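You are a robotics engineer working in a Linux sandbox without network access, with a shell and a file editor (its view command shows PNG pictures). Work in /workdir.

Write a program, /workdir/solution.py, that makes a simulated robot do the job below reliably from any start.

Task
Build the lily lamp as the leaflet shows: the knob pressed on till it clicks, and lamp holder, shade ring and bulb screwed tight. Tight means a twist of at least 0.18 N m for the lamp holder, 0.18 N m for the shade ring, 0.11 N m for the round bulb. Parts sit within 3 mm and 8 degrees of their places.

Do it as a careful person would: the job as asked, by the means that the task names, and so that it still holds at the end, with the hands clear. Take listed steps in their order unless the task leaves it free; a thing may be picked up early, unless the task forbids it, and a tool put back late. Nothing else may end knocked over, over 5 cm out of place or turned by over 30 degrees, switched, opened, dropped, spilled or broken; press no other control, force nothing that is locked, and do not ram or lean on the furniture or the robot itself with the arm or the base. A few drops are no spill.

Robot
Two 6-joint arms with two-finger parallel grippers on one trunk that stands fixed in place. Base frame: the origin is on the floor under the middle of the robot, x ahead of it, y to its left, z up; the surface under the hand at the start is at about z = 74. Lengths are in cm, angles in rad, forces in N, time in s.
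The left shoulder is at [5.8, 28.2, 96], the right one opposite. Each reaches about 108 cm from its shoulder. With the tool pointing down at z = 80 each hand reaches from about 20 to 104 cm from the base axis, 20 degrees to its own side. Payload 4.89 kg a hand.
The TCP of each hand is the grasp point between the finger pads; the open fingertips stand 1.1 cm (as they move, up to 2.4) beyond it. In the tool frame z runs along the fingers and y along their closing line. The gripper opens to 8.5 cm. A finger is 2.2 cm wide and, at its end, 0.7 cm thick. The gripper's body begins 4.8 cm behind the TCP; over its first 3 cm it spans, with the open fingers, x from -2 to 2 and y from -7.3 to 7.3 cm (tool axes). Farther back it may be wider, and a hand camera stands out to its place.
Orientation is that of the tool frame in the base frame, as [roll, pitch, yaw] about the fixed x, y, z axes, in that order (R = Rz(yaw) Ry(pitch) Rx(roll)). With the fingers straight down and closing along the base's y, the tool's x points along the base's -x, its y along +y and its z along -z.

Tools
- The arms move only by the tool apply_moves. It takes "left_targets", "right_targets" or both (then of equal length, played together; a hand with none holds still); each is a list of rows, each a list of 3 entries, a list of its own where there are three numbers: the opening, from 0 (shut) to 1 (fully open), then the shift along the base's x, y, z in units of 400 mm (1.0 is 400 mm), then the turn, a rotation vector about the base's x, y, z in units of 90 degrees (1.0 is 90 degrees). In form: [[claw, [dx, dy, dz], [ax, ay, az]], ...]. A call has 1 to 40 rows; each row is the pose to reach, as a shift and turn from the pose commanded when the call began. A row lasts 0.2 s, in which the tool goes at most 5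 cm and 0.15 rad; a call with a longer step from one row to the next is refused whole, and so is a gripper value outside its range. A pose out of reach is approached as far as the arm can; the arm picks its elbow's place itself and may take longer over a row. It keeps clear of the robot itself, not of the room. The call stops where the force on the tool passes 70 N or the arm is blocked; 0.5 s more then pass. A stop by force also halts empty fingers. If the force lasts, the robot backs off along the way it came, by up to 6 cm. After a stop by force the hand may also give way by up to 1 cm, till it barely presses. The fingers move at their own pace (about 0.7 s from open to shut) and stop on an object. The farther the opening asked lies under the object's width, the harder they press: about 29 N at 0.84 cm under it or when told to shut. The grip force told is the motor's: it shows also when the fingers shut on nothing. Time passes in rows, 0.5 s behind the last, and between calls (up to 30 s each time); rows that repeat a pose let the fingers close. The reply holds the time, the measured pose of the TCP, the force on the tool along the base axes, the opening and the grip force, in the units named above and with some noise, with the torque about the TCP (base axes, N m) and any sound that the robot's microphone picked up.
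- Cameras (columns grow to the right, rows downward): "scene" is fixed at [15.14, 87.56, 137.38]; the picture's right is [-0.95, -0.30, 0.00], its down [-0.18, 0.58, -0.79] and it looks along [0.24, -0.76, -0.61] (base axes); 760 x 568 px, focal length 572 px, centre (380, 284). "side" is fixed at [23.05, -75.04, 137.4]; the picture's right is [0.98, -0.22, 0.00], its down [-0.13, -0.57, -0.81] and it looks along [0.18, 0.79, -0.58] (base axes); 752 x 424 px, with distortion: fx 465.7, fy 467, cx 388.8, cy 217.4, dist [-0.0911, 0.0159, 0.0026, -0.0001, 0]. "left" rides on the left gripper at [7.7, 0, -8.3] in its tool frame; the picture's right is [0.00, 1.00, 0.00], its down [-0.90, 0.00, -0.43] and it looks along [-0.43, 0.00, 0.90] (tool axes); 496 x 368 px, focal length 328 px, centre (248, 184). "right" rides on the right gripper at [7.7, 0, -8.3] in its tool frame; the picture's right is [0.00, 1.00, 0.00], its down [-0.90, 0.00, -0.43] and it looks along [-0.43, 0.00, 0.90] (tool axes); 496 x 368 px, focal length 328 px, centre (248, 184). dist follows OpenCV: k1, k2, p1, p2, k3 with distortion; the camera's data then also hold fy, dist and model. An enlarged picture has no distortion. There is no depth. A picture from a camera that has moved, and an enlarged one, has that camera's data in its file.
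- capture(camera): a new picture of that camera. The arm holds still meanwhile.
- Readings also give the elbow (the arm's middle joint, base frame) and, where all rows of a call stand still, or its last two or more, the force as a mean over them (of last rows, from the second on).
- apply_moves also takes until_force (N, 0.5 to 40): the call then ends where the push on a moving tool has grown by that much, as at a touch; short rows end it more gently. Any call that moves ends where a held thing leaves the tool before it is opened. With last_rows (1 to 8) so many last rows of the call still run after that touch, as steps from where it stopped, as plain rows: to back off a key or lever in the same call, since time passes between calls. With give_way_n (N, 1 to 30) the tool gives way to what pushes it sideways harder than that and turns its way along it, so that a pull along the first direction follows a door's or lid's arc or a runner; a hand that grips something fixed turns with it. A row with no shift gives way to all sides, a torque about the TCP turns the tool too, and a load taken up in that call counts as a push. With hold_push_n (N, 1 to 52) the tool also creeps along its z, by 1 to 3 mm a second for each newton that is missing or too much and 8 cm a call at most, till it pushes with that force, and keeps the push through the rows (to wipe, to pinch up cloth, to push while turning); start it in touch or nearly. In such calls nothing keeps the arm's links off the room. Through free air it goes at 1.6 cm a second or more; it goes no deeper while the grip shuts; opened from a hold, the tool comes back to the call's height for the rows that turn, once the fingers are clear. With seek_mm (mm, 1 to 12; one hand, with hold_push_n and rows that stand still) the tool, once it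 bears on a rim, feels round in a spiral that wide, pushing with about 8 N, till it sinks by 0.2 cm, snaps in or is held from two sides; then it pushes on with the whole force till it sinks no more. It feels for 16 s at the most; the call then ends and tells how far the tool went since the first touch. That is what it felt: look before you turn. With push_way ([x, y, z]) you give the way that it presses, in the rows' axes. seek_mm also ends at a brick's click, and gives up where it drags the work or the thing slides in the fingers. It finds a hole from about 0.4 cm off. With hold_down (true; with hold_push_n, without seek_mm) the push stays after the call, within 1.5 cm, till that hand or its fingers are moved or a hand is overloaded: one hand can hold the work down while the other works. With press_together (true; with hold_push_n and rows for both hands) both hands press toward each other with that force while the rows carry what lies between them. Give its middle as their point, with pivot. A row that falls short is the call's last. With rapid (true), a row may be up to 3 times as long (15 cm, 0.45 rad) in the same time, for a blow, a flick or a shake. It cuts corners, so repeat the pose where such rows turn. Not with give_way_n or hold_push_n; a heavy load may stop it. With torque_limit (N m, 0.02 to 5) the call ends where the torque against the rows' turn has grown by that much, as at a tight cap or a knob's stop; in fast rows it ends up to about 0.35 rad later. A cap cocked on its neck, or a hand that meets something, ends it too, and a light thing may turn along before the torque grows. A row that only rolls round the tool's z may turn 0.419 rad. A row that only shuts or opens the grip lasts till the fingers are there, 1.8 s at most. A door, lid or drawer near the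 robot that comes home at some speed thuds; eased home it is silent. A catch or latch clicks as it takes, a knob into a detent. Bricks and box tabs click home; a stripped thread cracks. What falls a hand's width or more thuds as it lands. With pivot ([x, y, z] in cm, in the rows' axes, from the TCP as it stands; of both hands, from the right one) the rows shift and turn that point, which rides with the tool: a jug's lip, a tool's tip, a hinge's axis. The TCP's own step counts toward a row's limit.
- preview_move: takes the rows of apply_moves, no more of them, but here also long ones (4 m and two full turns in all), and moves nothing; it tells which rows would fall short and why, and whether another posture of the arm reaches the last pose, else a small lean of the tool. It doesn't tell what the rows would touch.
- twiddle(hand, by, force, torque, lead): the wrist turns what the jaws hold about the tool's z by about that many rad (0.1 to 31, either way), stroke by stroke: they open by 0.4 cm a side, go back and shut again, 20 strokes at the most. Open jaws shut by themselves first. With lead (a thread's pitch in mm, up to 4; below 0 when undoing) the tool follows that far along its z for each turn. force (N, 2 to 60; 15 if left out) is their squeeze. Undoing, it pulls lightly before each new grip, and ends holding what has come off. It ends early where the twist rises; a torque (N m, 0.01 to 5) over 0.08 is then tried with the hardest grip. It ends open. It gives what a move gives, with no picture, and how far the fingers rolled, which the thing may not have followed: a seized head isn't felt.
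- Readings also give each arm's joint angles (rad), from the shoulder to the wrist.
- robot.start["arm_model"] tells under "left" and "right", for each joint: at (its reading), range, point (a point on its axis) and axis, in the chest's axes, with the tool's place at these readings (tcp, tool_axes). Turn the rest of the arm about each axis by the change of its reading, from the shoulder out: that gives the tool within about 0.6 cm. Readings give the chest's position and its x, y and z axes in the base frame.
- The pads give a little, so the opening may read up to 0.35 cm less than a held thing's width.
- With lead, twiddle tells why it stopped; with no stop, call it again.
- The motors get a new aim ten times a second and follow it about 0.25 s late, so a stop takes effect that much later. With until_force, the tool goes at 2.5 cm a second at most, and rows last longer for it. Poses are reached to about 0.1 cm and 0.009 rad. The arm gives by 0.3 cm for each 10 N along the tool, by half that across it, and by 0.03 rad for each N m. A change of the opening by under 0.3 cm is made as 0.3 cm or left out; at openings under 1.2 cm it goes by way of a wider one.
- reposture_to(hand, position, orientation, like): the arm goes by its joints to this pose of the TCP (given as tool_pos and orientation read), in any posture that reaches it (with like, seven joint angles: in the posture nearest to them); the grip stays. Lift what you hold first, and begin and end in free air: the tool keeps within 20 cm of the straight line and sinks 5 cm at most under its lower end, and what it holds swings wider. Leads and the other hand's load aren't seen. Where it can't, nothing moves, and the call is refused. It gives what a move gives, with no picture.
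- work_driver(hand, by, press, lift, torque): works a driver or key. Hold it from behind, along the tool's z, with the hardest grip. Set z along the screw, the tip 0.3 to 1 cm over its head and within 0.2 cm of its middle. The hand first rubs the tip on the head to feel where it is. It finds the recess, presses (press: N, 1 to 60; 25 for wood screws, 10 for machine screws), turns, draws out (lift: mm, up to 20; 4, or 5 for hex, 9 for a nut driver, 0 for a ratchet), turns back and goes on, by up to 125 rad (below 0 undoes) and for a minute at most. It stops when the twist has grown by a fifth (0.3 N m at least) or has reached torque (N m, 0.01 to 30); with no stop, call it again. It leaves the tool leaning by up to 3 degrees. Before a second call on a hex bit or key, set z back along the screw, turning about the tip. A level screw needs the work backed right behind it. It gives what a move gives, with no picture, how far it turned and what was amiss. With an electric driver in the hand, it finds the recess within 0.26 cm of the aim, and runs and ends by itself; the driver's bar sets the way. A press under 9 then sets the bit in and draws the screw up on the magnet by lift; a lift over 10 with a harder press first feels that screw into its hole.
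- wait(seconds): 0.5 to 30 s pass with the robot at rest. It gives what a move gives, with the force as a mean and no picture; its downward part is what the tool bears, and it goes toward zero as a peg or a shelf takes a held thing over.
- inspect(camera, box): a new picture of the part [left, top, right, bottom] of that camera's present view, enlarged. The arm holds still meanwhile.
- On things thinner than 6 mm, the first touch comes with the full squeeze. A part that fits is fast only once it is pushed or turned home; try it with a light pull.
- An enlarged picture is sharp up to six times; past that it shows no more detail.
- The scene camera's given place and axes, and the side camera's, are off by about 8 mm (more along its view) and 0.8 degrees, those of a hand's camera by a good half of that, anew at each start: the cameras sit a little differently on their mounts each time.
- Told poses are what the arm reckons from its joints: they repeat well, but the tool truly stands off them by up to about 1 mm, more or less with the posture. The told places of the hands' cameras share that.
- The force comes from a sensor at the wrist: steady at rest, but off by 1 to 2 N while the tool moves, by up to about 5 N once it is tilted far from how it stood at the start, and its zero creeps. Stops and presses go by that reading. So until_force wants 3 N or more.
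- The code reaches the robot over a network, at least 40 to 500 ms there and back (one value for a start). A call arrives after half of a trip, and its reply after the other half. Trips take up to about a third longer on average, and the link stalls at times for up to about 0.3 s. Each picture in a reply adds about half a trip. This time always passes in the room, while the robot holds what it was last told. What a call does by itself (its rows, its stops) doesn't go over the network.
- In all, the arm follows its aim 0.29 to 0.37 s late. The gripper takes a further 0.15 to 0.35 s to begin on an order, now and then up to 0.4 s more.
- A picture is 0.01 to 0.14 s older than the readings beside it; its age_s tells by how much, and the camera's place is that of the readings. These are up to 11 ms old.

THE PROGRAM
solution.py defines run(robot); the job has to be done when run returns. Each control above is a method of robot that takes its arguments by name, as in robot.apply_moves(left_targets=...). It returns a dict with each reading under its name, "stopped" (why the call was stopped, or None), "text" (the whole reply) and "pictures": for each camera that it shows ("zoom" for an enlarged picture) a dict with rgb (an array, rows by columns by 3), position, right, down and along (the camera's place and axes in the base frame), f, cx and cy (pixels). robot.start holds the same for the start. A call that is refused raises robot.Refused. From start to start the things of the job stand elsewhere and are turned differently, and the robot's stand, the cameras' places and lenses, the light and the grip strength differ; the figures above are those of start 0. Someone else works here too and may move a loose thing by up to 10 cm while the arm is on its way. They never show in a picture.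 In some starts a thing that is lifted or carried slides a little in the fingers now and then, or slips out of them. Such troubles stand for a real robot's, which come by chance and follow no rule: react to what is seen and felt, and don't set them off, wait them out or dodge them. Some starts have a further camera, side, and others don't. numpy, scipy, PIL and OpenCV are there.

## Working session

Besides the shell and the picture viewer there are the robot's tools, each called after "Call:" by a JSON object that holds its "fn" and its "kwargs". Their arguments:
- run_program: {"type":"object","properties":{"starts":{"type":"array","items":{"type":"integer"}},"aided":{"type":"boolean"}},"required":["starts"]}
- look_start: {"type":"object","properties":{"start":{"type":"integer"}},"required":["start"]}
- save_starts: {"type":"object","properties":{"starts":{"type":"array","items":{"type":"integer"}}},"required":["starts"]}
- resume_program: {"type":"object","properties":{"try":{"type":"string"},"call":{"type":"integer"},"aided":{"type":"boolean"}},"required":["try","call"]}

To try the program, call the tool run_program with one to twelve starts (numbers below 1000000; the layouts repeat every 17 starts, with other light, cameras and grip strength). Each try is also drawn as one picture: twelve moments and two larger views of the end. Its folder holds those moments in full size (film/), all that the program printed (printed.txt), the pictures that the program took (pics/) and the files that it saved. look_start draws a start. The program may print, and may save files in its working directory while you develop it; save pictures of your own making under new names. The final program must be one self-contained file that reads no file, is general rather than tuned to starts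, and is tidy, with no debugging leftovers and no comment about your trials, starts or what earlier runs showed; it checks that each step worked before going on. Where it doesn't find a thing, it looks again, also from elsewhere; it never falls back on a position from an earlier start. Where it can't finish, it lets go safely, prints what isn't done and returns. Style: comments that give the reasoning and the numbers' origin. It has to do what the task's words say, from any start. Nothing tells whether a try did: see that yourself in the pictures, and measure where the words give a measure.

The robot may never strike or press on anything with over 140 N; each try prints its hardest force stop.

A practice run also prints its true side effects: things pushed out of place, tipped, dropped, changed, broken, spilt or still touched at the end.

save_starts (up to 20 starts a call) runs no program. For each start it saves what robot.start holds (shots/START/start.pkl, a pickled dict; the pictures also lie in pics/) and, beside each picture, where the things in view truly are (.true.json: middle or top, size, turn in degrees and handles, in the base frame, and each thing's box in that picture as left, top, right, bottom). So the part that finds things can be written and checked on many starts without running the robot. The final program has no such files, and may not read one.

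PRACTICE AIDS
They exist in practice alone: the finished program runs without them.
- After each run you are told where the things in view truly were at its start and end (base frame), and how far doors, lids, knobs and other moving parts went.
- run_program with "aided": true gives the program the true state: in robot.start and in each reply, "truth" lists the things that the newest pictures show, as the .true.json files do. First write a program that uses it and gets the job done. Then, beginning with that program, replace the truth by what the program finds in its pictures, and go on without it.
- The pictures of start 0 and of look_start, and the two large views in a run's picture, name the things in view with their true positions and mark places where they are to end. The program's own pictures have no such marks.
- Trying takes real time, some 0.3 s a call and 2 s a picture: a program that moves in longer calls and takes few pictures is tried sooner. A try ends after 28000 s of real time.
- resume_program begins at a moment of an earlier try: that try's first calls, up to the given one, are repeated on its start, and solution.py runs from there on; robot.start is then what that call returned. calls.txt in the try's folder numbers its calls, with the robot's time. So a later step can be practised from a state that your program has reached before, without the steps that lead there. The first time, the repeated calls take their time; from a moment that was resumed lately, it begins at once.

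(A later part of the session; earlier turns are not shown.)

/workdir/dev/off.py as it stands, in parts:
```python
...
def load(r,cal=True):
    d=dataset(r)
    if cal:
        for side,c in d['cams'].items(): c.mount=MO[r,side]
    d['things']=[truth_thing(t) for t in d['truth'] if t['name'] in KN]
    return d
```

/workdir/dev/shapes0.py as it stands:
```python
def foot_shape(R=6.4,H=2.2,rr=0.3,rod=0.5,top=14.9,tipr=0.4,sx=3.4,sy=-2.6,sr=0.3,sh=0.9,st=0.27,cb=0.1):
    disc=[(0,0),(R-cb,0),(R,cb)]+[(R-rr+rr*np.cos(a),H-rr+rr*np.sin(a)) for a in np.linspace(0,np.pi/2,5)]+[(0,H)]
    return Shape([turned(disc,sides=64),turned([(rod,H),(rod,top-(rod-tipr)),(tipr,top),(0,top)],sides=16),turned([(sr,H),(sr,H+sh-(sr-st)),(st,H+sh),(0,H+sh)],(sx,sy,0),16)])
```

```bash
cd /workdir && cat dev/src/40_find.py
```

```text
# ------------------------------------------------------------------ finding things

def find_board(views):
    """The board's pose from overviews: the rectangle of its size that is yellower within than without."""
    share = np.linspace(-1, 1, 25)[:, None]
    sides = [(np.array(normal), np.array(normal[::-1])) for normal in ((1, 0), (-1, 0), (0, 1), (0, -1))]
    rim = np.vstack([(normal + share * along) * BOARD_HALF for normal, along in sides])
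    outward = np.repeat([normal for normal, _ in sides], len(share), axis=0)
    places = np.stack(np.meshgrid(np.arange(30.0, 90), np.arange(-25.0, 30)), -1).reshape(-1, 1, 2)
    best, board = 0.0, None
    for yaw in np.arange(-12, 13, 3) * DEG:
        score = 0
        for view in views:
            yellow = np.where(view.fingers, np.nan, cv2.blur(view.tones[..., 2], (5, 5)))
            samples = []
            for aside in (-1.5, 1.5):
                flat = places + (rim + aside * outward) @ rot((0, 0, yaw))[:2, :2].T
                pixels = view.project(np.dstack([flat, np.full(flat.shape[:2], BOARD_LEVEL)])).astype(np.float32)
                samples.append(cv2.remap(yellow, pixels, None, cv2.INTER_NEAREST, borderValue=np.nan))
            score = score + np.nan_to_num(np.clip(samples[0] - samples[1], -0.35, 0.35)).mean(1)
        if score.max() > best:
            best, board = score.max(), upright((*places[score.argmax(), 0], BOARD_LEVEL), yaw)
    # The step to the table is 0.35, and two overviews see most of the rim.
    return fit_board(views, board, (1.5, 0.7, 0.4)) if best > 0.15 else None


def fit_board(views, board, reaches):
    def placed(x):
        return shift(x[0], x[1]) @ board @ spin(z=x[2])

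    return placed(fit_edges(lambda x: [(view, BOARD, placed(x), ()) for view in views], (2, 2, 0.05), reaches)[0])


def balance(view, board):
    """Learns a camera's colours from the board and from the table at its ends. The white
    whorl differs from the table by so little that it has to be told relative to that."""
    camera, outside = view.camera, np.abs(view.over(board, BOARD_LEVEL)) - BOARD_HALF
    on_board = (outside.max(-1) < -1.5) & ~view.fingers
    wood = on_board & (norm(view.tones[..., 1:] - np.median(view.tones[on_board], axis=0)[1:]) < 0.06)
    camera.gains = BOARD_RGB / np.median(view.rgb[wood], axis=0)
    table = (np.abs(outside.max(-1) - 3) < 1.5) & (view.paint_distances["table"] < 3) & (view.rgb.max(-1) < 240)
    if table.sum() > 300:
        offset = (np.median(view.colours()[table], axis=0) - PAINTS["table"][0]) * [0, 1, 1]
        camera.paints.update({name: (PAINTS[name][0] + offset, PAINTS[name][1]) for name in ("table", "white")})


def ground_level(board, points):
    """The height of what lies under these points: the board or the table."""
    on_board = np.all(np.abs(carry(inverse(board), points)[..., :2]) < BOARD_HALF, axis=-1)
    return np.where(on_board, BOARD_LEVEL, TABLE_LEVEL)


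@functools.lru_cache(maxsize=None)
def attitudes(kind):
    """Rotations about 18 degrees apart that cover all ways for a part to stand, lean or lie."""
    spins = np.arange(0, kind.period - 1e-6, min(kind.period / 6, 15 * DEG)) if kind.period else [0.0]
    return np.array([rot((tilt * np.cos(way), tilt * np.sin(way), 0)) @ rot((0, 0, turn)) for tilt in kind.tilts
                     for way in np.linspace(0, TURN, max(1, round(20 * np.sin(tilt))), endpoint=False)
                     for turn in spins])


def match_outlines(view, likeness, kind, poses, slack):
    """How well a part's outline at each of these poses, which share their middle, stands out in
    the likeness: its mean within less its mean in a band around, at the best shift of up to
    slack (in part radii). Gives those scores and the shifts in pixels."""
    shape, size = kind.shape, 14     # the picture is scaled till the part's radius is 14 pixels
    middle = carry(inverse(view.eye) @ poses[0], shape.middle)
    centre, scale = view.pixels(middle), shape.radius * view.focal / middle[2] / size
    half, slack = size + 6, int(slack * size)
    steps = scale * np.arange(-half - slack, half + slack + 1)
    window = cv2.remap(cv2.GaussianBlur(likeness, (0, 0), 0.4 * scale),
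                       (np.dstack(np.meshgrid(steps, steps)) + centre).astype(np.float32), None,
                       cv2.INTER_LINEAR, borderValue=UNSEEN)
    side = 2 * half + 1
    patches = np.lib.stride_tricks.sliding_window_view(window, (side, side)).reshape(-1, side * side)

    M = (inverse(view.eye) @ poses).astype(np.float32)
    cloud = shape.cloud(round(shape.radius / size / 1.5, 2)).astype(np.float32)
    seen = cloud[(cloud[:, 2] >= kind.painted[0]) & (cloud[:, 2] <= kind.painted[1])] @ M[:, :3, :3].transpose(0, 2, 1) + M[:, None, :3, 3]
    column, row = np.moveaxis(np.clip(np.round((view.pixels(seen) - centre) / scale) + half, 2, side - 3).astype(int), -1, 0)
    within = np.zeros((len(poses), side, side), np.uint8)
    within[np.arange(len(poses))[:, None], row, column] = 1
    band = cv2.dilate(within.reshape(-1, side), np.ones((5, 5))).reshape(within.shape) - within
    within, band = (mask.reshape(len(poses), -1).astype(np.float32) for mask in (within, band))
    scores = (within / within.sum(1, keepdims=True) - band / band.sum(1, keepdims=True)) @ patches.T
    row, column = np.divmod(scores.argmax(1), 2 * slack + 1)
    return scores.max(1), scale * (np.stack([column, row], 1) - slack)


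def agreement(view, thing, board, screens=()):
    """How well a thing's outline stands out where it is thought to be, from -1 to 1."""
    likeness = np.where(view.covered(screens), UNSEEN, view.likeness(thing.kind, board))
    return match_outlines(view, likeness, thing.kind, thing.pose[None], 0.15)[0][0]


def guesses(view, likeness, kind, pixel, level):
    """The best (score, thing) near a pixel for each of the ways to rest on a level:
    upright, leaning, lying and upside down."""
    axes = attitudes(kind)
    heights = level - ((kind.shape.points - kind.shape.middle) @ axes[:, 2].T).min(0)
    poses = np.tile(np.eye(4), (len(axes), 1, 1))
    poses[:, :3, :3] = axes
    poses[:, :3, 3] = view.on_level(pixel, heights[0]) - axes @ kind.shape.middle
    scores, shifts = match_outlines(view, likeness, kind, poses, 0.6)
    ways = np.digitize(np.arccos(np.clip(axes[:, 2, 2], -1, 1)), np.array([9, 45, 135]) * DEG)
    found = []
    for way in np.unique(ways):
        i = np.where(ways == way, scores, -1).argmax()
        middle = view.on_level(pixel + shifts[i], heights[i])
        found.append((scores[i], Thing(kind, pose(middle - axes[i] @ kind.shape.middle, axes[i]))))
    return found


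def spots(view, likeness, kind, level, count):
    """The pixels that stand out most in the likeness, at the size of this kind of part."""
    radius = kind.shape.radius * view.focal / (view.eye[2, 3] - level)
    shrink = max(1.0, radius / 6)
    small = cv2.resize(likeness, None, fx=1 / shrink, fy=1 / shrink, interpolation=cv2.INTER_AREA)
    near, far = (cv2.GaussianBlur(small, (0, 0), share * radius / shrink) for share in (0.55, 1.5))
    response = near - far
    peaks = np.argwhere((response >= cv2.dilate(response, np.ones((7, 7)))) & (response > 0.06))
    peaks = peaks[np.argsort(-response[tuple(peaks.T)])[:count]]
    return (peaks[:, ::-1] + 0.5) * shrink - 0.5


def fit_thing(thing, views, screens, doubt, reaches, frame=None):
    """Moves a thing till its edges fit, and tells how well they do. The doubts are for shifts along
    and turns about the axes of the frame, which is upright in the thing's middle if not given."""
    frame = pose(thing.middle) if frame is None else frame
    within = inverse(frame) @ thing.pose

    def placed(x):
        return frame @ pose(x[:3], rot(x[3:])) @ within

    x, worth = fit_edges(lambda x: [(view, thing.kind.shape, placed(x), screens) for view in views], doubt, reaches)
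    return Thing(thing.kind, placed(x)), (worth.mean() if len(worth) > 10 else 0.0)


def search(views, kind, count, board, known):
    """Looks through pictures from above for so many parts of a kind, beside the known things."""
    found = []
    for view in views:
        likeness = view.likeness(kind, board)
        likeness[view.covered([thing.model for thing in known])] = 0.1
        # Beyond the table's near edge, 5 cm from the board's, floor and stand mimic dark parts.
        beyond = view.over(board, TABLE_LEVEL)[..., 0] < -BOARD_HALF[0] - 5
        likeness[beyond] = np.minimum(likeness[beyond], UNSEEN)
        for pixel in spots(view, likeness, kind, BOARD_LEVEL, count + 2):
            level = float(ground_level(board, view.on_level(pixel, BOARD_LEVEL)))
            for score, thing in guesses(view, likeness, kind, pixel, level):
                # Most parts rest the usual way, and the leaflet behind the board has pictures of them all.
                behind = carry(inverse(board), thing.middle)[0] > BOARD_HALF[0]
                found.append((score - 0.06 * (abs(tilt_of(thing.pose) - kind.tilts[0]) > 0.1) - 0.25 * behind, view, thing))
    chosen = []
    for score, view, thing in sorted(found, key=lambda entry: -entry[0]):
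        if score > 0.3 and len(chosen) < count and all(
                norm(thing.middle - other.middle) > max(2.1, 0.7 * kind.shape.radius) for other in chosen):
            lean = 1e-3 if tilt_of(thing.pose) < 0.1 else 0.1
            chosen.append(fit_thing(thing, [view], [], (0.5, 0.5, 0.05, lean, lean, 0.1), (0.4, 0.2))[0])
    return chosen


def measure(thing, views, board, others):
    """A part's exact pose from close pictures out of different directions, or None if they
    don't show it. Every way to rest is tried, since from above they look much alike."""
    kind, view = thing.kind, views[0]
    screens = [other.model for other in others]
    maps = [np.where(v.covered(screens), UNSEEN, v.likeness(kind, board)) for v in views]

    def judged(guess, reaches):
        fitted, worth = fit_thing(guess, views, screens, (0.5, 0.5, 0.5, 0.2, 0.2, 0.2), reaches)
        outline = np.mean([match_outlines(v, m, kind, fitted.pose[None], 0.15)[0][0] for v, m in zip(views, maps)])
        return worth + outline, outline, fitted

    found = guesses(view, maps[0], kind, view.project(thing.middle), thing.cloud()[:, 2].min())
    tries = [judged(guess, (0.6, 0.3, 0.15, 0.08, 0.05))
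             for score, guess in found if score > max(entry[0] for entry in found) - 0.2]
    _, outline, best = max(tries, key=lambda entry: entry[0])
    if tilt_of(best.pose) > 4 * DEG:
        # A shadow's edge can hold a tilted part's fit off by some degrees; new starts shake it loose.
        tries += [judged(Thing(kind, pose(best.middle, rot(turn)) @ shift(*-best.middle) @ best.pose), (0.3, 0.15, 0.08, 0.05))
                  for turn in 10 * DEG * np.vstack([np.eye(3), -np.eye(3)])]
        _, outline, best = max(tries, key=lambda entry: entry[0])
    return settle(best, views, board, screens) if outline > 0.25 else None


def resting(kind, axes, place, level):
    """A part with these axes, its middle over a place and its lowest point on a level."""
    height = level - ((kind.shape.points - kind.shape.middle) @ axes[2]).min()
    return Thing(kind, pose(np.append(place[:2], height) - axes @ kind.shape.middle, axes))


def settle(thing, views, board, screens):
    """Pictures from above tell tilt and height least well. So a part that is close to
    standing or lying flat on the board or the table is taken to do just that."""
    kind = thing.kind
    if kind.reversible and tilt_of(thing.pose) > np.pi / 2:
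        thing = Thing(kind, thing.pose @ turned_over(kind))
    tilt, cloud = tilt_of(thing.pose), thing.cloud()
    levels = np.unique(ground_level(board, cloud))
    level = levels[np.abs(levels - cloud[:, 2].min()).argmin()]
    if tilt < 4 * DEG and abs(level - cloud[:, 2].min()) < 0.3:
        flat = 0.0
    elif kind.lying and abs(tilt - kind.lying) < 14 * DEG and len(levels) == 1:
        flat = kind.lying
    else:
        return thing
    axes = rot(unit(between(UP, thing.pose[:3, 2])) * (flat - tilt)) @ thing.pose[:3, :3]
    return fit_thing(resting(kind, axes, thing.middle, level), views, screens,
                     (0.2, 0.2, 1e-4, 1e-5, 1e-5, 0.1), (0.15, 0.08, 0.04))[0]


def turned_over(kind):
    return shift(z=kind.height) @ spin(x=np.pi)
```

```bash
cd /workdir && cat dev/src/50_plan.py
```

```text
# ------------------------------------------------------------------ keeping clear

CORNERS = np.array(list(itertools.product((-1, 1), repeat=3)))
JOINT_RADIUS = 6.0      # of balls round the joints of the wrist


class Room:
    """What the hand must keep clear of. The fingertips may come close to what they work
    on (near); everything else of the hand, and all other things (far), want more room."""

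    def __init__(self, board, near, far):
        self.board = board
        rim = BOARD.cloud(0.4) if len(near) or len(far) else np.zeros((0, 3))
        rim = rim[(rim[:, 2] == 0) & np.any(np.abs(rim[:, :2]) > BOARD_HALF - 0.01, axis=1)]
        close = np.vstack([carry(board, rim)] + [thing.cloud() for thing in near])
        self.points = np.vstack([close] + [thing.cloud() for thing in far])
        self.is_near = np.arange(len(self.points)) < len(close)
        self.tree = cKDTree(self.points)

    def headroom(self, points):
        """How far points are from the ground and from the zones of things that aren't measured:
        the leaflet, which leans back from just behind the board and ends at z = 100.5; the potted
        flowers beyond the board's far right corner; and the robot's own trunk."""
        x, y, _ = np.moveaxis(carry(inverse(self.board), points), -1, 0)
        z = points[..., 2]
        leaflet = np.maximum(0.89 * (BOARD_HALF[0] + 0.5 + 0.5 * (z - TABLE_LEVEL) - x), z - 101.5)
        flowers = np.max([24 - x, y + 46, z - 110], axis=0)
        trunk = np.maximum(points[..., 0] - 14, z - 112)
        return np.min([z - ground_level(self.board, points), leaflet, flowers, trunk], axis=0)

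    def hand_room(self, T, gap):
        """The room round the hand at T, up to 4 cm; below zero if even the fingertips lack theirs."""
        middles, halves = hand_boxes(round(gap, 1))
        free = self.headroom(carry(T, middles[:, None] + halves[:, None] * CORNERS)).min(1)
        tips, rest = free[:4].min(), min(free[4:].min(), 4.0)
        local = carry(inverse(T), self.points)
        around = np.all((local > (-10, -12, -33)) & (local < (14, 12, 6.5)), axis=1)
        if around.any():
            distances = norm(np.maximum(np.abs(local[around, None] - middles) - halves, 0))
            to_tips, near = distances[:, :4].min(1), self.is_near[around]
            tips = min(tips, to_tips[near].min(initial=4))
            rest = min(rest, to_tips[~near].min(initial=4), distances[:, 4:].min())
        return rest if tips > 0.08 else -1.0

    def room_for(self, points):
        return min(self.tree.query(points, distance_upper_bound=8)[0].min(), self.headroom(points).min())

    def suits(self, arm, T):
        """Whether the arm reaches T with its wrist clear."""
        return arm.reaches(T) and self.room_for(arm.solve(T)[1]) > JOINT_RADIUS


# ---------------------------------------------------------------- planning a grip

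# For each kind: the width that the pads close on; the heights on the part, best first, that the pads'
# lowest corner may come down to (over the petals' necks, over the holder's flange); and the directions
# in which they can close (on a whorl between the petals).
ALL_ROUND, BETWEEN_PETALS = np.arange(0, 360, 15), np.arange(30, 360, 60)
GRIPS = {KNOB: (2.2, (0.3,), ALL_ROUND), SLEEVE: (2.18, (0.7, 0.3), ALL_ROUND),
         LEAF: (2.37, (0.2, 0.45), ALL_ROUND), CALYX: (2.58, (0.5,), np.arange(0, 360, 18)),
         HOLDER: (2.72, (2.2,), ALL_ROUND), RING: (4.16, (0.25, 0.5), ALL_ROUND), BULB: (4.11, (0,), ALL_ROUND),
         LARGE: (4.1, (0.5,), BETWEEN_PETALS), MEDIUM: (4.1, (0.5,), BETWEEN_PETALS), SMALL: (4.1, (0.5,), BETWEEN_PETALS)}
PLAY = 0.9              # how much wider than a part the fingers open
STEEPEST = 65 * DEG     # beyond this lean the wrist comes down to the table


def width_of(kind):
    return GRIPS[kind][0]


def grip(kind, closing, lean, floor, lying):
    """The tool's pose in a part's frame: closing across its axis in the given direction, and
    leaning from that axis about the closing line."""
    tip, slant = tip_reach(width_of(kind)), abs(lean)
    axes = spin(z=closing - np.pi / 2) @ spin(y=-lean) @ FINGERS_DOWN
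    if kind is BULB:
        return shift(z=GLOBE_HEIGHT) @ axes @ shift(z=1.0 - tip)
    if slant > np.pi / 2:
        return turned_over(kind) @ grip(kind, -closing, np.sign(lean) * (np.pi - slant), 0.3, lying)
    # A leaning pad covers most of a low hub if its lowest corner is near the part's axis. On a lying
    # part its other corner (the pad is 2.2 wide) has to stay 0.2 over the ground.
    aside = max(0.3, 1.1 - 1.55 * slant, (2.2 * np.cos(slant) - width_of(kind) / 2 + 0.2) if lying else 0)
    corners = carry(axes, [(-1.1, 0, tip), (1.1, 0, tip)])
    lowest, other = corners[np.argsort(corners[:, 2])]
    return pose(unit((lowest - other) * [1, 1, 0]) * aside + floor * UP - lowest) @ axes


def squared(thing):
    """The frames to lay grips out in. A round part's is turned so that x points downhill, which makes
    one closing line level; a reversible part has one for each end."""
    T = thing.pose
    if not thing.kind.period:
        T = pose(T[:3, 3], rot(between(UP, T[:3, 2])) @ rot((0, 0, np.arctan2(T[1, 2], T[0, 2]) * (tilt_of(T) > 0.01))))
    return [T, T @ turned_over(thing.kind)] if thing.kind.reversible and tilt_of(T) > 45 * DEG else [T]


def lean_of(tool):
    return np.pi - tilt_of(tool)


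def way_in(P):
    """The poses on the way to a grip P: a start, a place to look from, and one just over it."""
    over = shift(z=2) @ P
    return [over @ shift(z=-9), over @ shift(z=-4.5), over]


def above(T, heights=(0, 1.5, 3.5, 6, 9, 12, 16)):
    return [shift(z=height) @ T for height in heights]


class Plan:
    """A hand, a part with the tool's pose on it (both in the base frame), and where the part goes."""

    def __init__(self, arm, thing, pick, goal, cost):
        self.arm, self.thing, self.pick, self.goal, self.cost = arm, thing, pick, goal, cost


def best_plan(arms, thing, goals, pick_room, place_room, lamp_room, straight=False, shunned=()):
    """The cheapest grip that can take a thing and bring it to one of the goal poses, or None.
    Leaning costs, so does little room, and so does reaching over to the other arm's side.

    pick_room has the thing in it; lamp_room and place_room haven't. A straight grip has the tool
    along the part's axis. Plans like the shunned ones have failed before."""
    kind, gap = thing.kind, width_of(thing.kind) + PLAY
    _, floors, closings = GRIPS[kind]
    options = []
    for T in squared(thing):
        leans = [0.0] if straight else np.unique(np.round(np.concatenate(
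            [np.arange(-170, 180, 10) * DEG, [tilt_of(T), -tilt_of(T)]]), 3))
        for closing, lean, (rank, floor) in itertools.product(closings * DEG, leans, enumerate(floors)):
            G = grip(kind, closing, lean, floor, tilt_of(T) > 60 * DEG)
            least = min(lean_of(goal @ G) for goal in goals)
            if lean_of(T @ G) < STEEPEST and least < STEEPEST:
                # Fingers that close on a slope push the part along before they both hold it.
                options.append((lean_of(T @ G) ** 2 + least ** 2 + 2 * (T @ G)[2, 1] ** 2 + 0.15 * rank, T, G))

    rooms = {}

    def room_to_place(Q):
        key = np.round(Q, 2).tobytes()
        if key not in rooms:
            rooms[key] = min(place_room.hand_room(Q, gap - PLAY), *(place_room.hand_room(T, gap) for T in above(Q)))
        return rooms[key]

    best = None
    for cost, T, G in sorted(options, key=lambda option: option[0]):
        if best and cost + 0.15 > best.cost:
            break
        P = T @ G
        path = way_in(P) + above(way_in(P)[0], (4, 8, 13))
        able = [arm for arm in arms if all(pick_room.suits(arm, X) for X in [P] + path[:4])
                and not any(plan.arm is arm and norm(rotvec(P @ inverse(plan.pick))) < 0.3
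                            and norm(P[:3, 3] - plan.pick[:3, 3]) < 2 for plan in shunned)]
        if not able or pick_room.hand_room(P, gap) < 0.3:
            continue
        room = min(pick_room.hand_room(X, gap) for X in [P] + path)
        if room < 0.3 or min(lamp_room.room_for(carry(X @ inverse(P), thing.cloud(0.6))) for X in path) < 0.2:
            continue
        for arm, goal in itertools.product(able, goals):
            Q = goal @ G
            total = (cost + 0.3 / min(room, 2) + 0.01 * max(0, arm.sign * P[1, 3] + 5))
            if (best and total + 0.15 > best.cost) or lean_of(Q) > STEEPEST or not arm.reaches(Q):
                continue
            total += 0.01 * abs(arm.roll_at(P) - arm.roll_at(Q)) + 0.3 * max(0, abs(arm.roll_at(Q)) - 2.5, abs(arm.roll_at(P)) - 2.5)
            if room_to_place(Q) < 0.3:
                continue
            total += 0.3 / min(room_to_place(Q), 2)
            if (best is None or total < best.cost) and all(place_room.suits(arm, X) for X in above(Q, (0, 16))):
                best = Plan(arm, Thing(kind, T), P, goal, total)
    return best


def alike(kind, T):
    """The poses in which a part would look as it does at T; for a round part, a choice of them."""
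    return [T @ spin(z=turn) for turn in np.arange(0, TURN - 1e-6, kind.period or 15 * DEG)]
```

```bash
cd /workdir && cat dev/off.py; cat dev/x1h.py; cat dev/x2.py; cat /tmp/t5.py; ls runs; ls start0 start0/pics; ls shots 2>/dev/null
```

```text
# offline: load modules + datasets
import glob,sys
for f in sorted(glob.glob('dev/src/*.py')): exec(compile(open(f).read(),f,'exec'))
exec(open('dev/vis.py').read())
MO=pickle.load(open('dev/mounts.pkl','rb'))
KN={'stem sleeve':SLEEVE,'stem leaf':LEAF,'green star calyx':CALYX,'large petal whorl':LARGE,'medium petal whorl':MEDIUM,'small petal whorl':SMALL,'lamp holder':HOLDER,'shade ring':RING,'round bulb':BULB,'dimmer knob':KNOB,'lamp foot':FOOT}
def truth_thing(t):
    k=KN[t['name']]; c=np.array(t['centre'],float); y=t['yaw']*DEG; h=t['size'][2]
    if k is BULB: R=rot((0,0,y))@rot((0,-t['tilt']*DEG,0))
    elif k is SLEEVE and t['tilt']>80: R=rot((0,0,y))@rot((np.pi/2,0,0))
    else: R=rot((0,0,y))
    th=Thing(k,pose(c-R@[{LEAF:4.05,CALYX:0.52}.get(k,0),0,h/2],R)); th.t=t; return th
def load(r,cal=True):
    d=dataset(r)
    if cal:
        for side,c in d['cams'].items(): c.mount=MO[r,side]
    d['things']=[truth_thing(t) for t in d['truth'] if t['name'] in KN]
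    return d
np.set_printoptions(precision=3, suppress=True, linewidth=200)
def tipof(g): return np.interp(g,[0,1.2,2.2,3.2,4.2,5.5,8.5],[2.39,2.43,2.41,2.33,2.21,2.0,1.1])
def D(p,yaw=0,lean=0): return upright(p,yaw*DEG)@spin(y=-lean*DEG)@FINGERS_DOWN
def show(a,tag):
    print(tag,'t',a.link.readings['t'],'p',a.pose[:3,3],'roll %.2f'%a.roll,'F',a.read('contact_force'),'M',a.read('moment'),'gap',a.gap,a.link.sounds); a.link.sounds=[]
def tr(l,*names):
    r=l.call('capture',camera='scene')
    o=[(t['name'][:9],t['centre'],t['yaw'],t['tilt']) for t in r['truth'] if any(n in t['name'] for n in names) and 'lily' not in t['name']]
    print('   ',o); return o
def travel(a,T,z=106):
    A=a.pose; A2=A.copy(); A2[2,3]=max(z,A[2,3]); B=T.copy(); B[2,3]=max(z,T[2,3])
    a.follow(a.line(A,A2)+a.arc(A2,B)+a.line(B,T))
def park(a): travel(a,D([45,-50*a.sign,112]))
def screw(a,w,name,centre,goal,strokes=9,limit=0.1,push=4):
    for i in range(strokes):
        if i or a.opening>0:
            a.set_fingers(w+0.8); a.twist(-2.9-a.roll)
            T=a.pose; T=pose([*centre,T[2,3]],rot(between(T[:3,2],-UP))@T[:3,:3]); a.go(T); a.set_fingers(0)
        st=a.twist(2.9-a.roll,hold_push_n=push,torque_limit=limit); show(a,'turn '+str(st)[:60])
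        tr(a.link,name,'whorl')
        if st: break
    ramp(a,goal); tr(a.link,'foot','leaf','calyx','whorl',name)
def ramp(a,goal,n=30,d=0.04):
    o=[]
    for k in range(n):
        a.twist(d); o.append((round(float(a.roll),3),float(a.read('moment')[2]),*a.link.sounds)); a.link.sounds=[]
        if -a.read('moment')[2]>goal: break
    print('ramp',o)
def zoom(l,cam,at,half):
    c=l.call('capture',camera=cam)['pictures'][cam]; q=np.array(at)-c['position']; z=q@c['along']; f=c['f']; u=c['cx']+f*(q@c['right'])/z; v=c['cy']+f*(q@c['down'])/z; H,W=c['rgb'].shape[:2]
    a=f*half/z; b=a*W/H
    l.call('inspect',camera=cam,box=[int(max(0,u-b)),int(max(0,v-a)),int(min(W,u+b)),int(min(H,v+a))])
import pickle
CAMP=np.array([7.7,0,-8.3]); CAMR=np.array([[0,-0.903,-0.43],[1,0,0],[0,-0.43,0.903]])
def view_pose(at,dist,yaw,lean,px=(248,130)):
    T=D([0,0,0],yaw,lean); ray=CAMR@unit(np.array([(px[0]-248)/328,(px[1]-184)/328,1]))
    T[:3,3]=np.array(at)-T[:3,:3]@(CAMP+dist*ray); return T
def run(robot):
    l=Link(robot); L=Arm(l,'left'); R=Arm(l,'right'); shots=[]; truth={}
    def snap(a,tag,at=None,half=None):
        if at is None: r=l.call('capture',camera=a.side); pic=r['pictures'][a.side]
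        else:
            q=CAMR.T@(carry(inverse(a.pose),at)-CAMP); u=248+328*q[0]/q[2]; v=184+328*q[1]/q[2]; h=328*half/q[2]; w=h*496/368
            r=l.call('inspect',camera=a.side,box=[int(max(0,u-w)),int(max(0,v-h)),int(min(496,u+w)),int(min(368,v+h))]); pic=r['pictures']['zoom']
        shots.append(dict(tag=tag,side=a.side,pic=pic,tool=a.pose,gap=a.gap,truth=r['truth'],t=l.readings['t']))
        for t in r['truth']:
            k=[k for k in truth if k[0]==t['name'] and norm(np.array(k[1])-t['centre'])<1.5]
            truth[k[0] if k else (t['name'],tuple(t['centre']))]=t
    def goto(a,T):
        A=a.pose; z=max(100,min(A[2,3],T[2,3])); travel(a,T,z)
    for a in (L,R): goto(a,view_pose([56,-24*a.sign+4,75],66,90*a.sign,-16,px=(248,135))); snap(a,'far')
    F=np.array([k[1] for k in truth if k[0]=='lamp foot'][0]); F[2]=75
    for a,ys in ((L,(38,20,2)),(R,(-34,-16))):
        for y in ys:
            goto(a,view_pose(F+[-7,y,0],42,90*a.sign,-16)); snap(a,'survey')
        park(a)
    for a in (L,R):
        for roll,dist,lean,px in ((-2.4,27,0,(248,130)),(-0.8,36,0,(130,110)),(0.8,27,0,(330,130)),(2.4,36,0,(248,170)),(0,30,20,(248,130)),(0,30,-20,(248,130))):
            at=F+[0,0,6]; y=yaw_of(a.rolled(D(at+[0,0,20]),roll)@FINGERS_DOWN)/DEG
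            T=view_pose(at,dist,y,lean,px)
            if a.reaches(T) and T[2,3]>97: goto(a,T); snap(a,'calib',at,8)
        for k,t in sorted(truth.items(),key=lambda kv:kv[0][1][1]*a.sign):
            n=t['name']; c=np.array(t['centre'])
            if not any(w in n for w in ('stem','whorl','holder','calyx','shade ring','bulb','knob')) or (c[1]>F[1]+3)!=(a is L): continue
            half=max(t['size'])/2+1.5; dist=max(24,half*3)
            for yaw in (0,90*a.sign,-90*a.sign,180):
                Ts=[view_pose(c,dist,yaw+np.random.uniform(-20,20),lean) for lean in (14,-16)]
                if all(a.reaches(T) for T in Ts) and all(T[0,3]<F[0]+14 or T[2,3]>100 for T in Ts):
                    for T in Ts:
                        T[2,3]=max(T[2,3],95 if norm(T[:2,3]-F[:2])<14 else 0)
                        try: travel(a,T,96); snap(a,'close '+n,c,half)
                        except Setback as e: print(e)
                    break
            else: print('no view',n,c)
        park(a)
    pickle.dump(dict(shots=shots,truth=list(truth.values())),open('data.pkl','wb'))
exec(open('dev/off.py').read())
class FakeLink:
    readings={'left_grasp_force':0,'right_grasp_force':0,'left_finger_gap':8.5,'right_finger_gap':8.5}
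arms=[Arm(FakeLink,s) for s in ('left','right')]
SEQ=[(KNOB,2.2,0),(SLEEVE,2.2,0),(LEAF,5.0,200),(SLEEVE,6.2,0),(LEAF,9.0,20),(SLEEVE,10.2,0),(CALYX,13.0,0),(HOLDER,14.2,0),(LARGE,14.8,0),(MEDIUM,16,30),(SMALL,17.2,0),(RING,18.4,0),(BULB,17.5,0)]
for r in [RUNS[int(a)] for a in sys.argv[1:]]:
    d=load(r,False); far=[s['view'] for s in d['shots'] if s['tag']=='far']; V=[s['view'] for s in d['shots'] if s['tag']=='survey']
    B=find_board(far)
    for v in far: balance(v,B)
    F=[t for t in d['things'] if t.kind is FOOT][0]; F.pose[2,3]=74.9
    for side,c in d['cams'].items(): c.mount=MO[r,side]
    B=fit_board(V,B,(1,0.4,0.2)); known=[F]
    for kind,n in ((LARGE,1),(MEDIUM,1),(SMALL,1),(CALYX,1),(LEAF,2),(BULB,1),(HOLDER,1),(RING,1),(KNOB,1),(SLEEVE,3)): known+=search(V,kind,n,B,known)
    loose=[]
    for g in known[1:]:
        C=[s['view'] for s in d['shots'] if s['tag'].startswith('close') and KN[s['tag'][6:]] is g.kind and norm(s['view'].project(g.middle)-s['view'].size/2)<110]
        loose.append(measure(g,C[::-1][:2],B,[k for k in known if k is not g and norm(k.middle-g.middle)<16]) if len(C)>1 else g)
    fix=[Thing(k,B@T) for k,T in FIXTURES]; lamp=[F]; print(r)
    for kind,z,yaw in SEQ:
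        goal=F.pose@shift(*(SHAFT[:2] if kind is KNOB else (0,0)),z)@spin(z=yaw*DEG); goals=alike(kind,goal); straight=kind in(HOLDER,RING,BULB)
        if kind is BULB: goals=alike(kind,fix[0].pose); straight=False
        t0=time.time(); plans=[]
        for t in [t for t in loose if t.kind is kind]:
            rest=[o for o in loose if o is not t]
            plans.append((best_plan(arms,t,goals,Room(B,[t],rest+fix+lamp),Room(B,lamp+fix,rest),Room(B,[],lamp),straight),t))
        p,t=min(plans,key=lambda p:p[0].cost if p[0] else 99)
        if p:
            Q=p.goal@inverse(p.thing.pose)@p.pick
            print(f"  {kind.name:13s} {time.time()-t0:4.1f}s {p.arm.side:5s} cost {p.cost:.2f} tilt {tilt_of(t.pose)/DEG:.0f} lean {lean_of(p.pick)/DEG*np.sign(p.pick[2,0]+1e-6):.0f} -> {lean_of(Q)/DEG*np.sign(Q[2,0]+1e-6):.0f} roll {p.arm.roll_at(p.pick):.1f} {p.arm.roll_at(Q):.1f}",[bool(p[0]) for p in plans] if len(plans)>1 else '',flush=True)
        else: print(f"  {kind.name:13s} {time.time()-t0:4.1f}s NONE tilt {tilt_of(t.pose)/DEG:.0f}",t.middle)
        loose.remove(t); lamp.append(Thing(kind,goal))
002_start13
003_start11
004_start13
005_start13
006_start13
007_start9
008_start9
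009_start9
010_start9
011_start9
012_start9
013_start9
014_start18
014_start20
014_start28
015_start17
015_start22
015_start25
015_start26
015_start29
015_start31
015_start33
015_start35
start0:
pics

start0/pics:
000_left.json
000_left.png
000_right.json
000_right.png
000_scene.json
000_scene.png
000_side.json
000_side.png
0
1
10
11
12
13
14
15
16
2
3
4
5
6
7
8
9
```

View /workdir/start0/pics/000_scene.png

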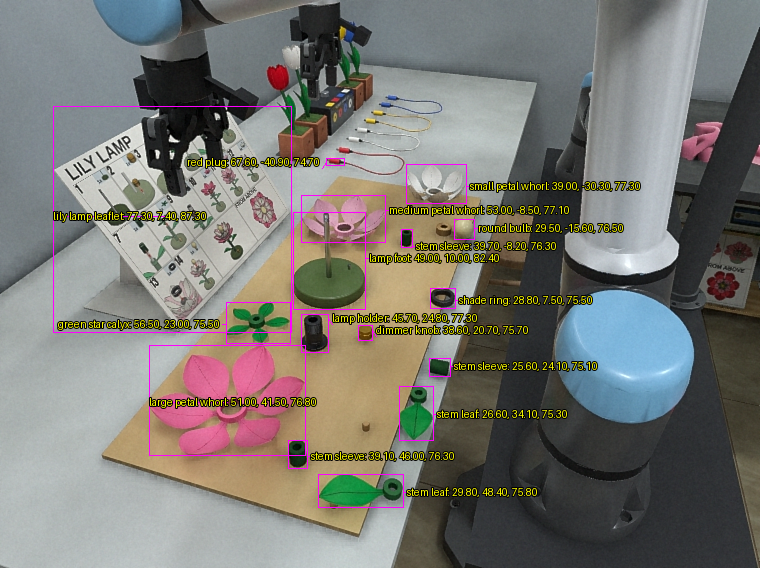

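```bash
cd /workdir && cat dev/cal0.py | head -80; cat dev/vis.py | head -60; tail -30 runs/013_start9/printed.txt | cut -c1-400; ls runs/013_start9; python - <<'E'
import pickle
d=pickle.load(open('/workdir/runs/015_start17/data.pkl','rb'))
for s in d['shots'][::6]: print(s['tag'],s['pic']['rgb'].shape,s['pic']['f'],s['pic']['cx'],s['pic']['cy'],[k for k in s['pic']])
for t in d['truth']: print(t)
E
```

```text
for f in ('00_head','10_shapes','15_hand','20_arm','30_edges'): exec(open(f'dev/src/{f}.py').read())
exec(open('dev/vis.py').read()); exec(open('dev/shapes0.py').read())
foot=foot_shape()
NOM=pose([7.69,0,-8.3],np.array([[0,-0.9028,-0.43],[1,0,0],[0,-0.43,0.9028]])); NOM[:3,:3]=Rotation.from_matrix(NOM[:3,:3]).as_matrix()
def calibrate(d,side,variant=1,foot=foot):
    V=[s for s in d['shots'] if s['side']==side and s['tag']=='calib']; cam=d['cams'][side]
    t=[t for t in d['truth'] if t['name']=='lamp foot'][0]; T0=upright([*t['centre'][:2],74.9],t['yaw']*DEG)
    allv=[s for s in d['shots'] if s['side']==side]
    cams=[pose(s['pic']['position'],Rotation.from_matrix(np.array([s['pic'][k] for k in ('right','down','along')]).T).as_matrix())@inverse(NOM) for s in allv]
    e=np.mean([c[:3,3]-s['tool'][:3,3] for c,s in zip(cams,allv)],0)
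    for c,s in zip(cams,allv):
        s['view'].tool=[s['tool'],pose(s['tool'][:3,3],c[:3,:3]),pose(c[:3,3]-e,c[:3,:3])][variant]
    def scene(x):
        cam.mount=NOM@pose(x[:3],rot(x[3:6])); T=shift(x[6],x[7])@T0@spin(z=x[8])
        return [(s['view'],foot,T,()) for s in V]
    x,w=fit_edges(scene,[.5]*3+[.01]*3+[1,1,.05],[0.6,0.3,0.15,0.07,0.04]); T=scene(x)[0][2]
    offs=[]
    for s in V:
        y,_=fit_edges(lambda y:[(s['view'],foot,shift(y[0],y[1])@T,())],[1,1],[0.07,0.04]); offs.append(y)
    return x,w,T,np.array(offs),e,V
if __name__=='__main__':
  ims=[]
  for r in RUNS[2:7]:
    d=dataset(r)
    for side in ('left','right'):
      for variant in (0,1,2):
        t0=time.time(); x,w,T,offs,e,V=calibrate(d,side,variant)
        print(r[5:],side,variant,len(V),x[:3],x[3:6]/DEG,x[6:],'w %.2f'%w.mean(),'scatter',offs.std(0),'e',e if variant==0 else '','%.1fs'%(time.time()-t0))
    if len(ims)<4: ims+=[overlay(s['view'],[(foot,T)],k=2) for s in V[1:3]]
  mont(ims,2)
# offline helpers: exec'd after the modules
import pickle,glob,time
np.set_printoptions(precision=3, suppress=True, linewidth=200)
def mont(ims,cols,out='v/a.png',scale=1):
    ims=list(ims)+[np.zeros_like(ims[0])]*(-len(ims)%cols)
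    m=np.vstack([np.hstack(ims[i:i+cols]) for i in range(0,len(ims),cols)])[...,::-1]
    cv2.imwrite(out,m if scale==1 else cv2.resize(m,None,fx=scale,fy=scale,interpolation=cv2.INTER_AREA))
def overlay(view,items,label='',k=1,gamma=1):
    im=cv2.resize((255*(view.rgb/255)**gamma).astype(np.uint8),None,fx=k,fy=k,interpolation=cv2.INTER_CUBIC)
    for i,(s,T) in enumerate(items):
        p,w=visible_lines(view,s,T,[x for j,x in enumerate(items) if j!=i])
        for u,v in (view.project(carry(T,p))+0.5)*k-0.5: cv2.circle(im,(int(u*16),int(v*16)),12,(0,255,255),-1,cv2.LINE_AA,4)
    cv2.putText(im,label,(3,14),0,0.5,(0,0,0),3); cv2.putText(im,label,(3,14),0,0.5,(255,255,0),1)
    return im
class Cam0:
    def __init__(s,shot):
        p=shot['pic']; s.told=inverse(shot['tool'])@pose(p['position'],np.array([p['right'],p['down'],p['along']]).T); s.mount=NOMINAL_MOUNT; s.gains=np.ones(3); s.paints=dict(PAINTS)
def dataset(path):
    d=pickle.load(open(path+'/data.pkl','rb')); cams={}
    for s in d['shots']:
        if s['side'] not in cams: cams[s['side']]=Cam0(s)
        s['view']=View(cams[s['side']],s['pic'],s['tool'],round(s['gap'],1))
    d['cams']=cams; return d
RUNS=sorted(p[:-9] for p in glob.glob('runs/01[45]_*/data.pkl'))
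large touch t 370.1 p [61.05 31.52 77.56] roll 0.58 F [ 0.2 -0.1  0.2] M [-0.02  0.   -0.01] gap 4.92 []
grip t 372.4 p [60.96 31.5  77.67] roll 0.58 F [-0.3  0.7  2.6] M [-0.07  0.07 -0.02] gap 4.08 []
hover t 378.3 p [58.43  0.52 97.26] roll 0.05 F [-0.1  0.  -0.1] M [-0.04 -0.01 -0.02] gap 4.08 []
put True bottom 93.86 t 379.7 p [58.41  0.56 96.63] roll 0.05 F [-0.8 -0.1 -0.1] M [-0.02 -0.1  -0.01] gap 4.08 []
    [('lamp foot', [58.5, 0.4, 82.4], -107.0, 0), ('large pet', [57.5, 1.0, 94.8], -93.0, 36), ('medium pe', [62.8, -18.2, 77.1], -90.0, 0), ('small pet', [45.7, -39.3, 77.3], 128.0, 0)]
medium touch t 394.1 p [ 63.01 -18.52  77.58] roll 0.69 F [ 0.7 -0.2  1.6] M [0.03 0.09 0.03] gap 4.92 []
grip t 395.8 p [ 63.   -18.53  77.63] roll 0.69 F [ 0.1 -0.4  3.1] M [0.02 0.12 0.03] gap 4.08 []
hover t 401.1 p [58.57  0.51 97.22] roll 0.48 F [0.3 0.  0. ] M [-0.01  0.06  0.01] gap 4.08 []
put True bottom 93.89 t 402.5 p [58.53  0.52 96.62] roll 0.48 F [ 0.2 -0.5  0.2] M [0.08 0.03 0.01] gap 4.08 []
    [('lamp foot', [58.5, 0.4, 82.4], -107.0, 0), ('large pet', [58.6, 0.4, 91.6], -92.0, 0), ('medium pe', [58.5, 0.4, 93.1], -63.0, 0), ('small pet', [45.7, -39.3, 77.3], 128.0, 0)]
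[45.7, -39.3]
small touch t 413.1 p [ 45.69 -39.24  77.55] roll -0.42 F [ 0.9 -0.2  1.8] M [0.04 0.07 0.  ] gap 4.89 []
grip t 415.4 p [ 45.7  -39.25  77.63] roll -0.42 F [-0.1 -0.4  3.6] M [ 0.06  0.05 -0.01] gap 4.08 []
hover t 422.2 p [58.48  0.52 97.24] roll 1.00 F [0.4 0.  0.5] M [0.01 0.07 0.01] gap 4.08 []
put True bottom 92.08 t 424.4 p [58.54  0.47 94.81] roll 1.00 F [ 0.2 -0.6  1.4] M [0.09 0.03 0.02] gap 4.08 []
    [('lamp foot', [58.5, 0.4, 82.4], -107.0, 0), ('large pet', [58.6, 0.4, 91.6], -92.0, 0), ('medium pe', [58.5, 0.4, 93.1], -63.0, 0), ('small pet', [58.5, 0.5, 94.5], 91.0, 0)]
ring grip t 441.9 p [46.44 14.54 77.47] roll -1.89 F [-0.1 -0.1  2.9] M [0.05 0.01 0.  ] gap 4.11 []
put True bottom 93.97 t 449.3 p [58.49  0.49 96.54] roll -2.90 F [ 0.1 -0.7  0.8] M [0.09 0.05 0.  ] gap 4.11 []
turn None t 453.4 p [58.61  0.48 96.22] roll 2.91 F [ 3.5 -1.   1.4] M [-0.15 -0.03  0.01] gap 4.08 []
    [('large pet', [58.5, 0.6, 91.6], -92.0, 0), ('medium pe', [58.5, 0.5, 93.1], -61.0, 0), ('small pet', [58.6, 0.5, 94.5], 91.0, 0), ('shade rin', [58.5, 0.5, 94.2], 4.0, 0)]
turn None t 467.7 p [58.5   0.48 95.9 ] roll 2.90 F [ 0.  -0.2  3.2] M [0.22 0.01 0.  ] gap 4.05 []
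    [('large pet', [58.4, 0.6, 91.6], -92.0, 0), ('medium pe', [58.5, 0.5, 93.1], -61.0, 0), ('small pet', [58.5, 0.5, 94.5], 91.0, 0), ('shade rin', [58.5, 0.5, 94.1], 32.0, 0)]
turn None t 480.5 p [58.5   0.51 95.6 ] roll 2.90 F [0.1 0.4 4.4] M [-0.06  0.11  0.01] gap 4.08 []
    [('large pet', [58.4, 0.6, 91.6], -92.0, 0), ('medium pe', [58.5, 0.5, 93.1], -61.0, 0), ('small pet', [58.5, 0.5, 94.5], 91.0, 0), ('shade rin', [58.5, 0.5, 93.9], 59.0, 0)]
turn stopped in row 4 (left hand): the torque grew by the amount  t 490.3 p [58.56  0.51 95.43] roll -2.30 F [0.4 2.6 3.4] M [-0.09 -0.39 -0.05] gap 4.05 []
    [('large pet', [58.5, 0.5, 91.5], -82.0, 0), ('medium pe', [58.5, 0.5, 93.1], -51.0, 0), ('small pet', [58.6, 0.5, 94.5], 101.0, 0), ('shade rin', [58.5, 0.5, 93.9], 31.0, 0)]
ramp [(-2.295, 0.29), (-2.255, 0.35), (-2.218, 0.28), (-2.175, 0.3), (-2.135, 0.25), (-2.094, 0.28), (-2.058, 0.38), (-2.012, 0.27), (-1.976, 0.28), (-1.937, 0.37), (-1.897, 0.33), (-1.855, 0.23), (-1.813, 0.26), (-1.773, 0.17), (-1.742, 0.35), (-1.698, 0.36), (-1.655, 0.28), (-1.62, 0.36), (-1.576, 0.35), (-1.538, 0.39), (-1.496, 0.37), (-1.461, 0.3), (-1.417, 0.34), (-1.377, 0.21), (-1.337, 0.32
    [('lamp foot', [58.6, 0.5, 82.4], -142.0, 0), ('stem leaf', [60.5, 4.0, 81.2], 61.0, 0), ('stem leaf', [56.2, -2.9, 85.2], -125.0, 0), ('green sta', [58.1, 0.2, 88.5], -144.0, 0), ('large pet', [58.6, 0.5, 91.5], -134.0, 0), ('medium pe', [58.5, 0.4, 93.1], -105.0, 0), ('small pet', [58.6, 0.4, 94.5], 45.0, 0), ('shade rin', [58.6, 0.5, 93.9], -37.0, 0)]
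open t 520.4 p [58.55  0.46 95.43] roll -1.13 F [-0.2 -0.4 -0.1] M [ 0.02 -0.02 -0.02] gap 4.95 []
    [('lamp foot', [58.6, 0.5, 82.4], -142.0, 0), ('large pet', [58.6, 0.5, 91.5], -134.0, 0), ('medium pe', [58.5, 0.4, 93.1], -105.0, 0), ('small pet', [58.6, 0.4, 94.5], 45.0, 0), ('shade rin', [58.6, 0.5, 93.9], -37.0, 0), ('round bul', [50.4, -21.4, 76.5], -63.0, 71)]
calls.txt
film
film.png
pics
printed.txt
solution.py
far (368, 496, 3) 328.0 248.0 184.0 ['position', 'right', 'down', 'along', 'f', 'cx', 'cy', 'age_s', 'rgb']
survey (368, 496, 3) 328.0 248.0 184.0 ['position', 'right', 'down', 'along', 'f', 'cx', 'cy', 'age_s', 'rgb']
calib (368, 496, 3) 680.6 249.0 297.1 ['position', 'right', 'down', 'along', 'f', 'cx', 'cy', 'age_s', 'rgb']
close large petal whorl (368, 496, 3) 543.6 248.8 275.2 ['position', 'right', 'down', 'along', 'f', 'cx', 'cy', 'age_s', 'rgb']
close green star calyx (368, 496, 3) 655.9 246.0 292.0 ['position', 'right', 'down', 'along', 'f', 'cx', 'cy', 'age_s', 'rgb']
calib (368, 496, 3) 591.6 102.8 285.0 ['position', 'right', 'down', 'along', 'f', 'cx', 'cy', 'age_s', 'rgb']
close round bulb (368, 496, 3) 907.4 249.4 332.0 ['position', 'right', 'down', 'along', 'f', 'cx', 'cy', 'age_s', 'rgb']
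close shade ring (368, 496, 3) 1206.9 251.7 386.4 ['position', 'right', 'down', 'along', 'f', 'cx', 'cy', 'age_s', 'rgb']
{'name': 'lamp foot', 'centre': [49.0, 10.0, 82.4], 'size': [12.8, 12.8, 15.0], 'yaw': -90.0, 'tilt': 0, 'foot_top_z': [74.9, 89.8]}
{'name': 'stem sleeve', 'centre': [39.7, -8.2, 76.3], 'size': [2.2, 2.2, 2.8], 'yaw': 4.0, 'tilt': 0, 'foot_top_z': [74.9, 77.7]}
{'name': 'stem leaf', 'centre': [29.8, 48.4, 75.8], 'size': [10.5, 4.4, 2.6], 'yaw': 34.0, 'tilt': 5, 'foot_top_z': [73.9, 77.6]}
{'name': 'stem sleeve', 'centre': [25.6, 24.0, 75.1], 'size': [2.2, 2.2, 2.8], 'yaw': -88.0, 'tilt': 90, 'foot_top_z': [73.7, 76.4]}
{'name': 'stem leaf', 'centre': [26.6, 34.1, 75.3], 'size': [10.5, 4.4, 2.6], 'yaw': 100.0, 'tilt': 0, 'foot_top_z': [74.0, 76.6]}
{'name': 'stem sleeve', 'centre': [39.1, 46.0, 76.3], 'size': [2.2, 2.2, 2.8], 'yaw': 179.0, 'tilt': 0, 'foot_top_z': [74.9, 77.7]}
{'name': 'green star calyx', 'centre': [56.5, 23.0, 75.5], 'size': [9.8, 10.3, 1.2], 'yaw': -90.0, 'tilt': 0, 'foot_top_z': [74.9, 76.1]}
{'name': 'large petal whorl', 'centre': [51.0, 41.5, 76.8], 'size': [20.5, 17.8, 3.8], 'yaw': -90.0, 'tilt': 0, 'foot_top_z': [74.9, 78.7]}
{'name': 'medium petal whorl', 'centre': [53.0, -8.5, 77.1], 'size': [17.3, 15.3, 4.4], 'yaw': -90.0, 'tilt': 0, 'foot_top_z': [74.9, 79.3]}
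{'name': 'small petal whorl', 'centre': [39.0, -30.3, 77.3], 'size': [14.1, 13.1, 4.8], 'yaw': -69.0, 'tilt': 0, 'foot_top_z': [74.9, 79.7]}
{'name': 'lamp holder', 'centre': [45.7, 24.8, 77.3], 'size': [4.2, 4.2, 4.9], 'yaw': -119.0, 'tilt': 0, 'foot_top_z': [74.9, 79.8]}
{'name': 'shade ring', 'centre': [28.8, 7.5, 75.5], 'size': [4.2, 4.2, 1.2], 'yaw': 46.0, 'tilt': 0, 'foot_top_z': [74.9, 76.1]}
{'name': 'round bulb', 'centre': [29.5, -15.6, 76.5], 'size': [4.1, 4.1, 6.6], 'yaw': -137.0, 'tilt': 71, 'foot_top_z': [72.9, 80.1]}
{'name': 'dimmer knob', 'centre': [38.6, 20.7, 75.7], 'size': [2.2, 2.2, 1.6], 'yaw': 51.0, 'tilt': 0, 'foot_top_z': [74.9, 76.5]}
{'name': 'red plug', 'centre': [67.6, -40.9, 74.7], 'size': [1.4, 1.4, 4.8], 'yaw': -90.0, 'tilt': 90, 'foot_top_z': [74.0, 75.4]}
{'name': 'red lead', 'centre': [56.7, -44.5, 74.3], 'corners': [[51.8, -40.0, 74.2], [52.2, -49.2, 74.2], [65.4, -48.1, 74.7], [65.4, -40.9, 74.7]], 'top_z': 74.7}
{'name': 'lamp work board', 'centre': [46.0, 10.0, 75.2], 'size': [86.0, 35.0, 2.4], 'yaw': -90.0, 'tilt': 0, 'foot_top_z': [74.0, 76.4]}
{'name': 'lily lamp leaflet', 'centre': [77.3, 7.3, 87.3], 'size': [42.0, 19.3, 26.5], 'yaw': -91.0, 'tilt': 0, 'foot_top_z': [74.0, 100.5]}
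{'name': 'white lead', 'centre': [56.7, -59.5, 74.3], 'corners': [[51.3, -55.8, 74.2], [51.6, -63.5, 74.2], [65.4, -63.1, 74.7], [65.4, -55.9, 74.7]], 'top_z': 74.7}
```

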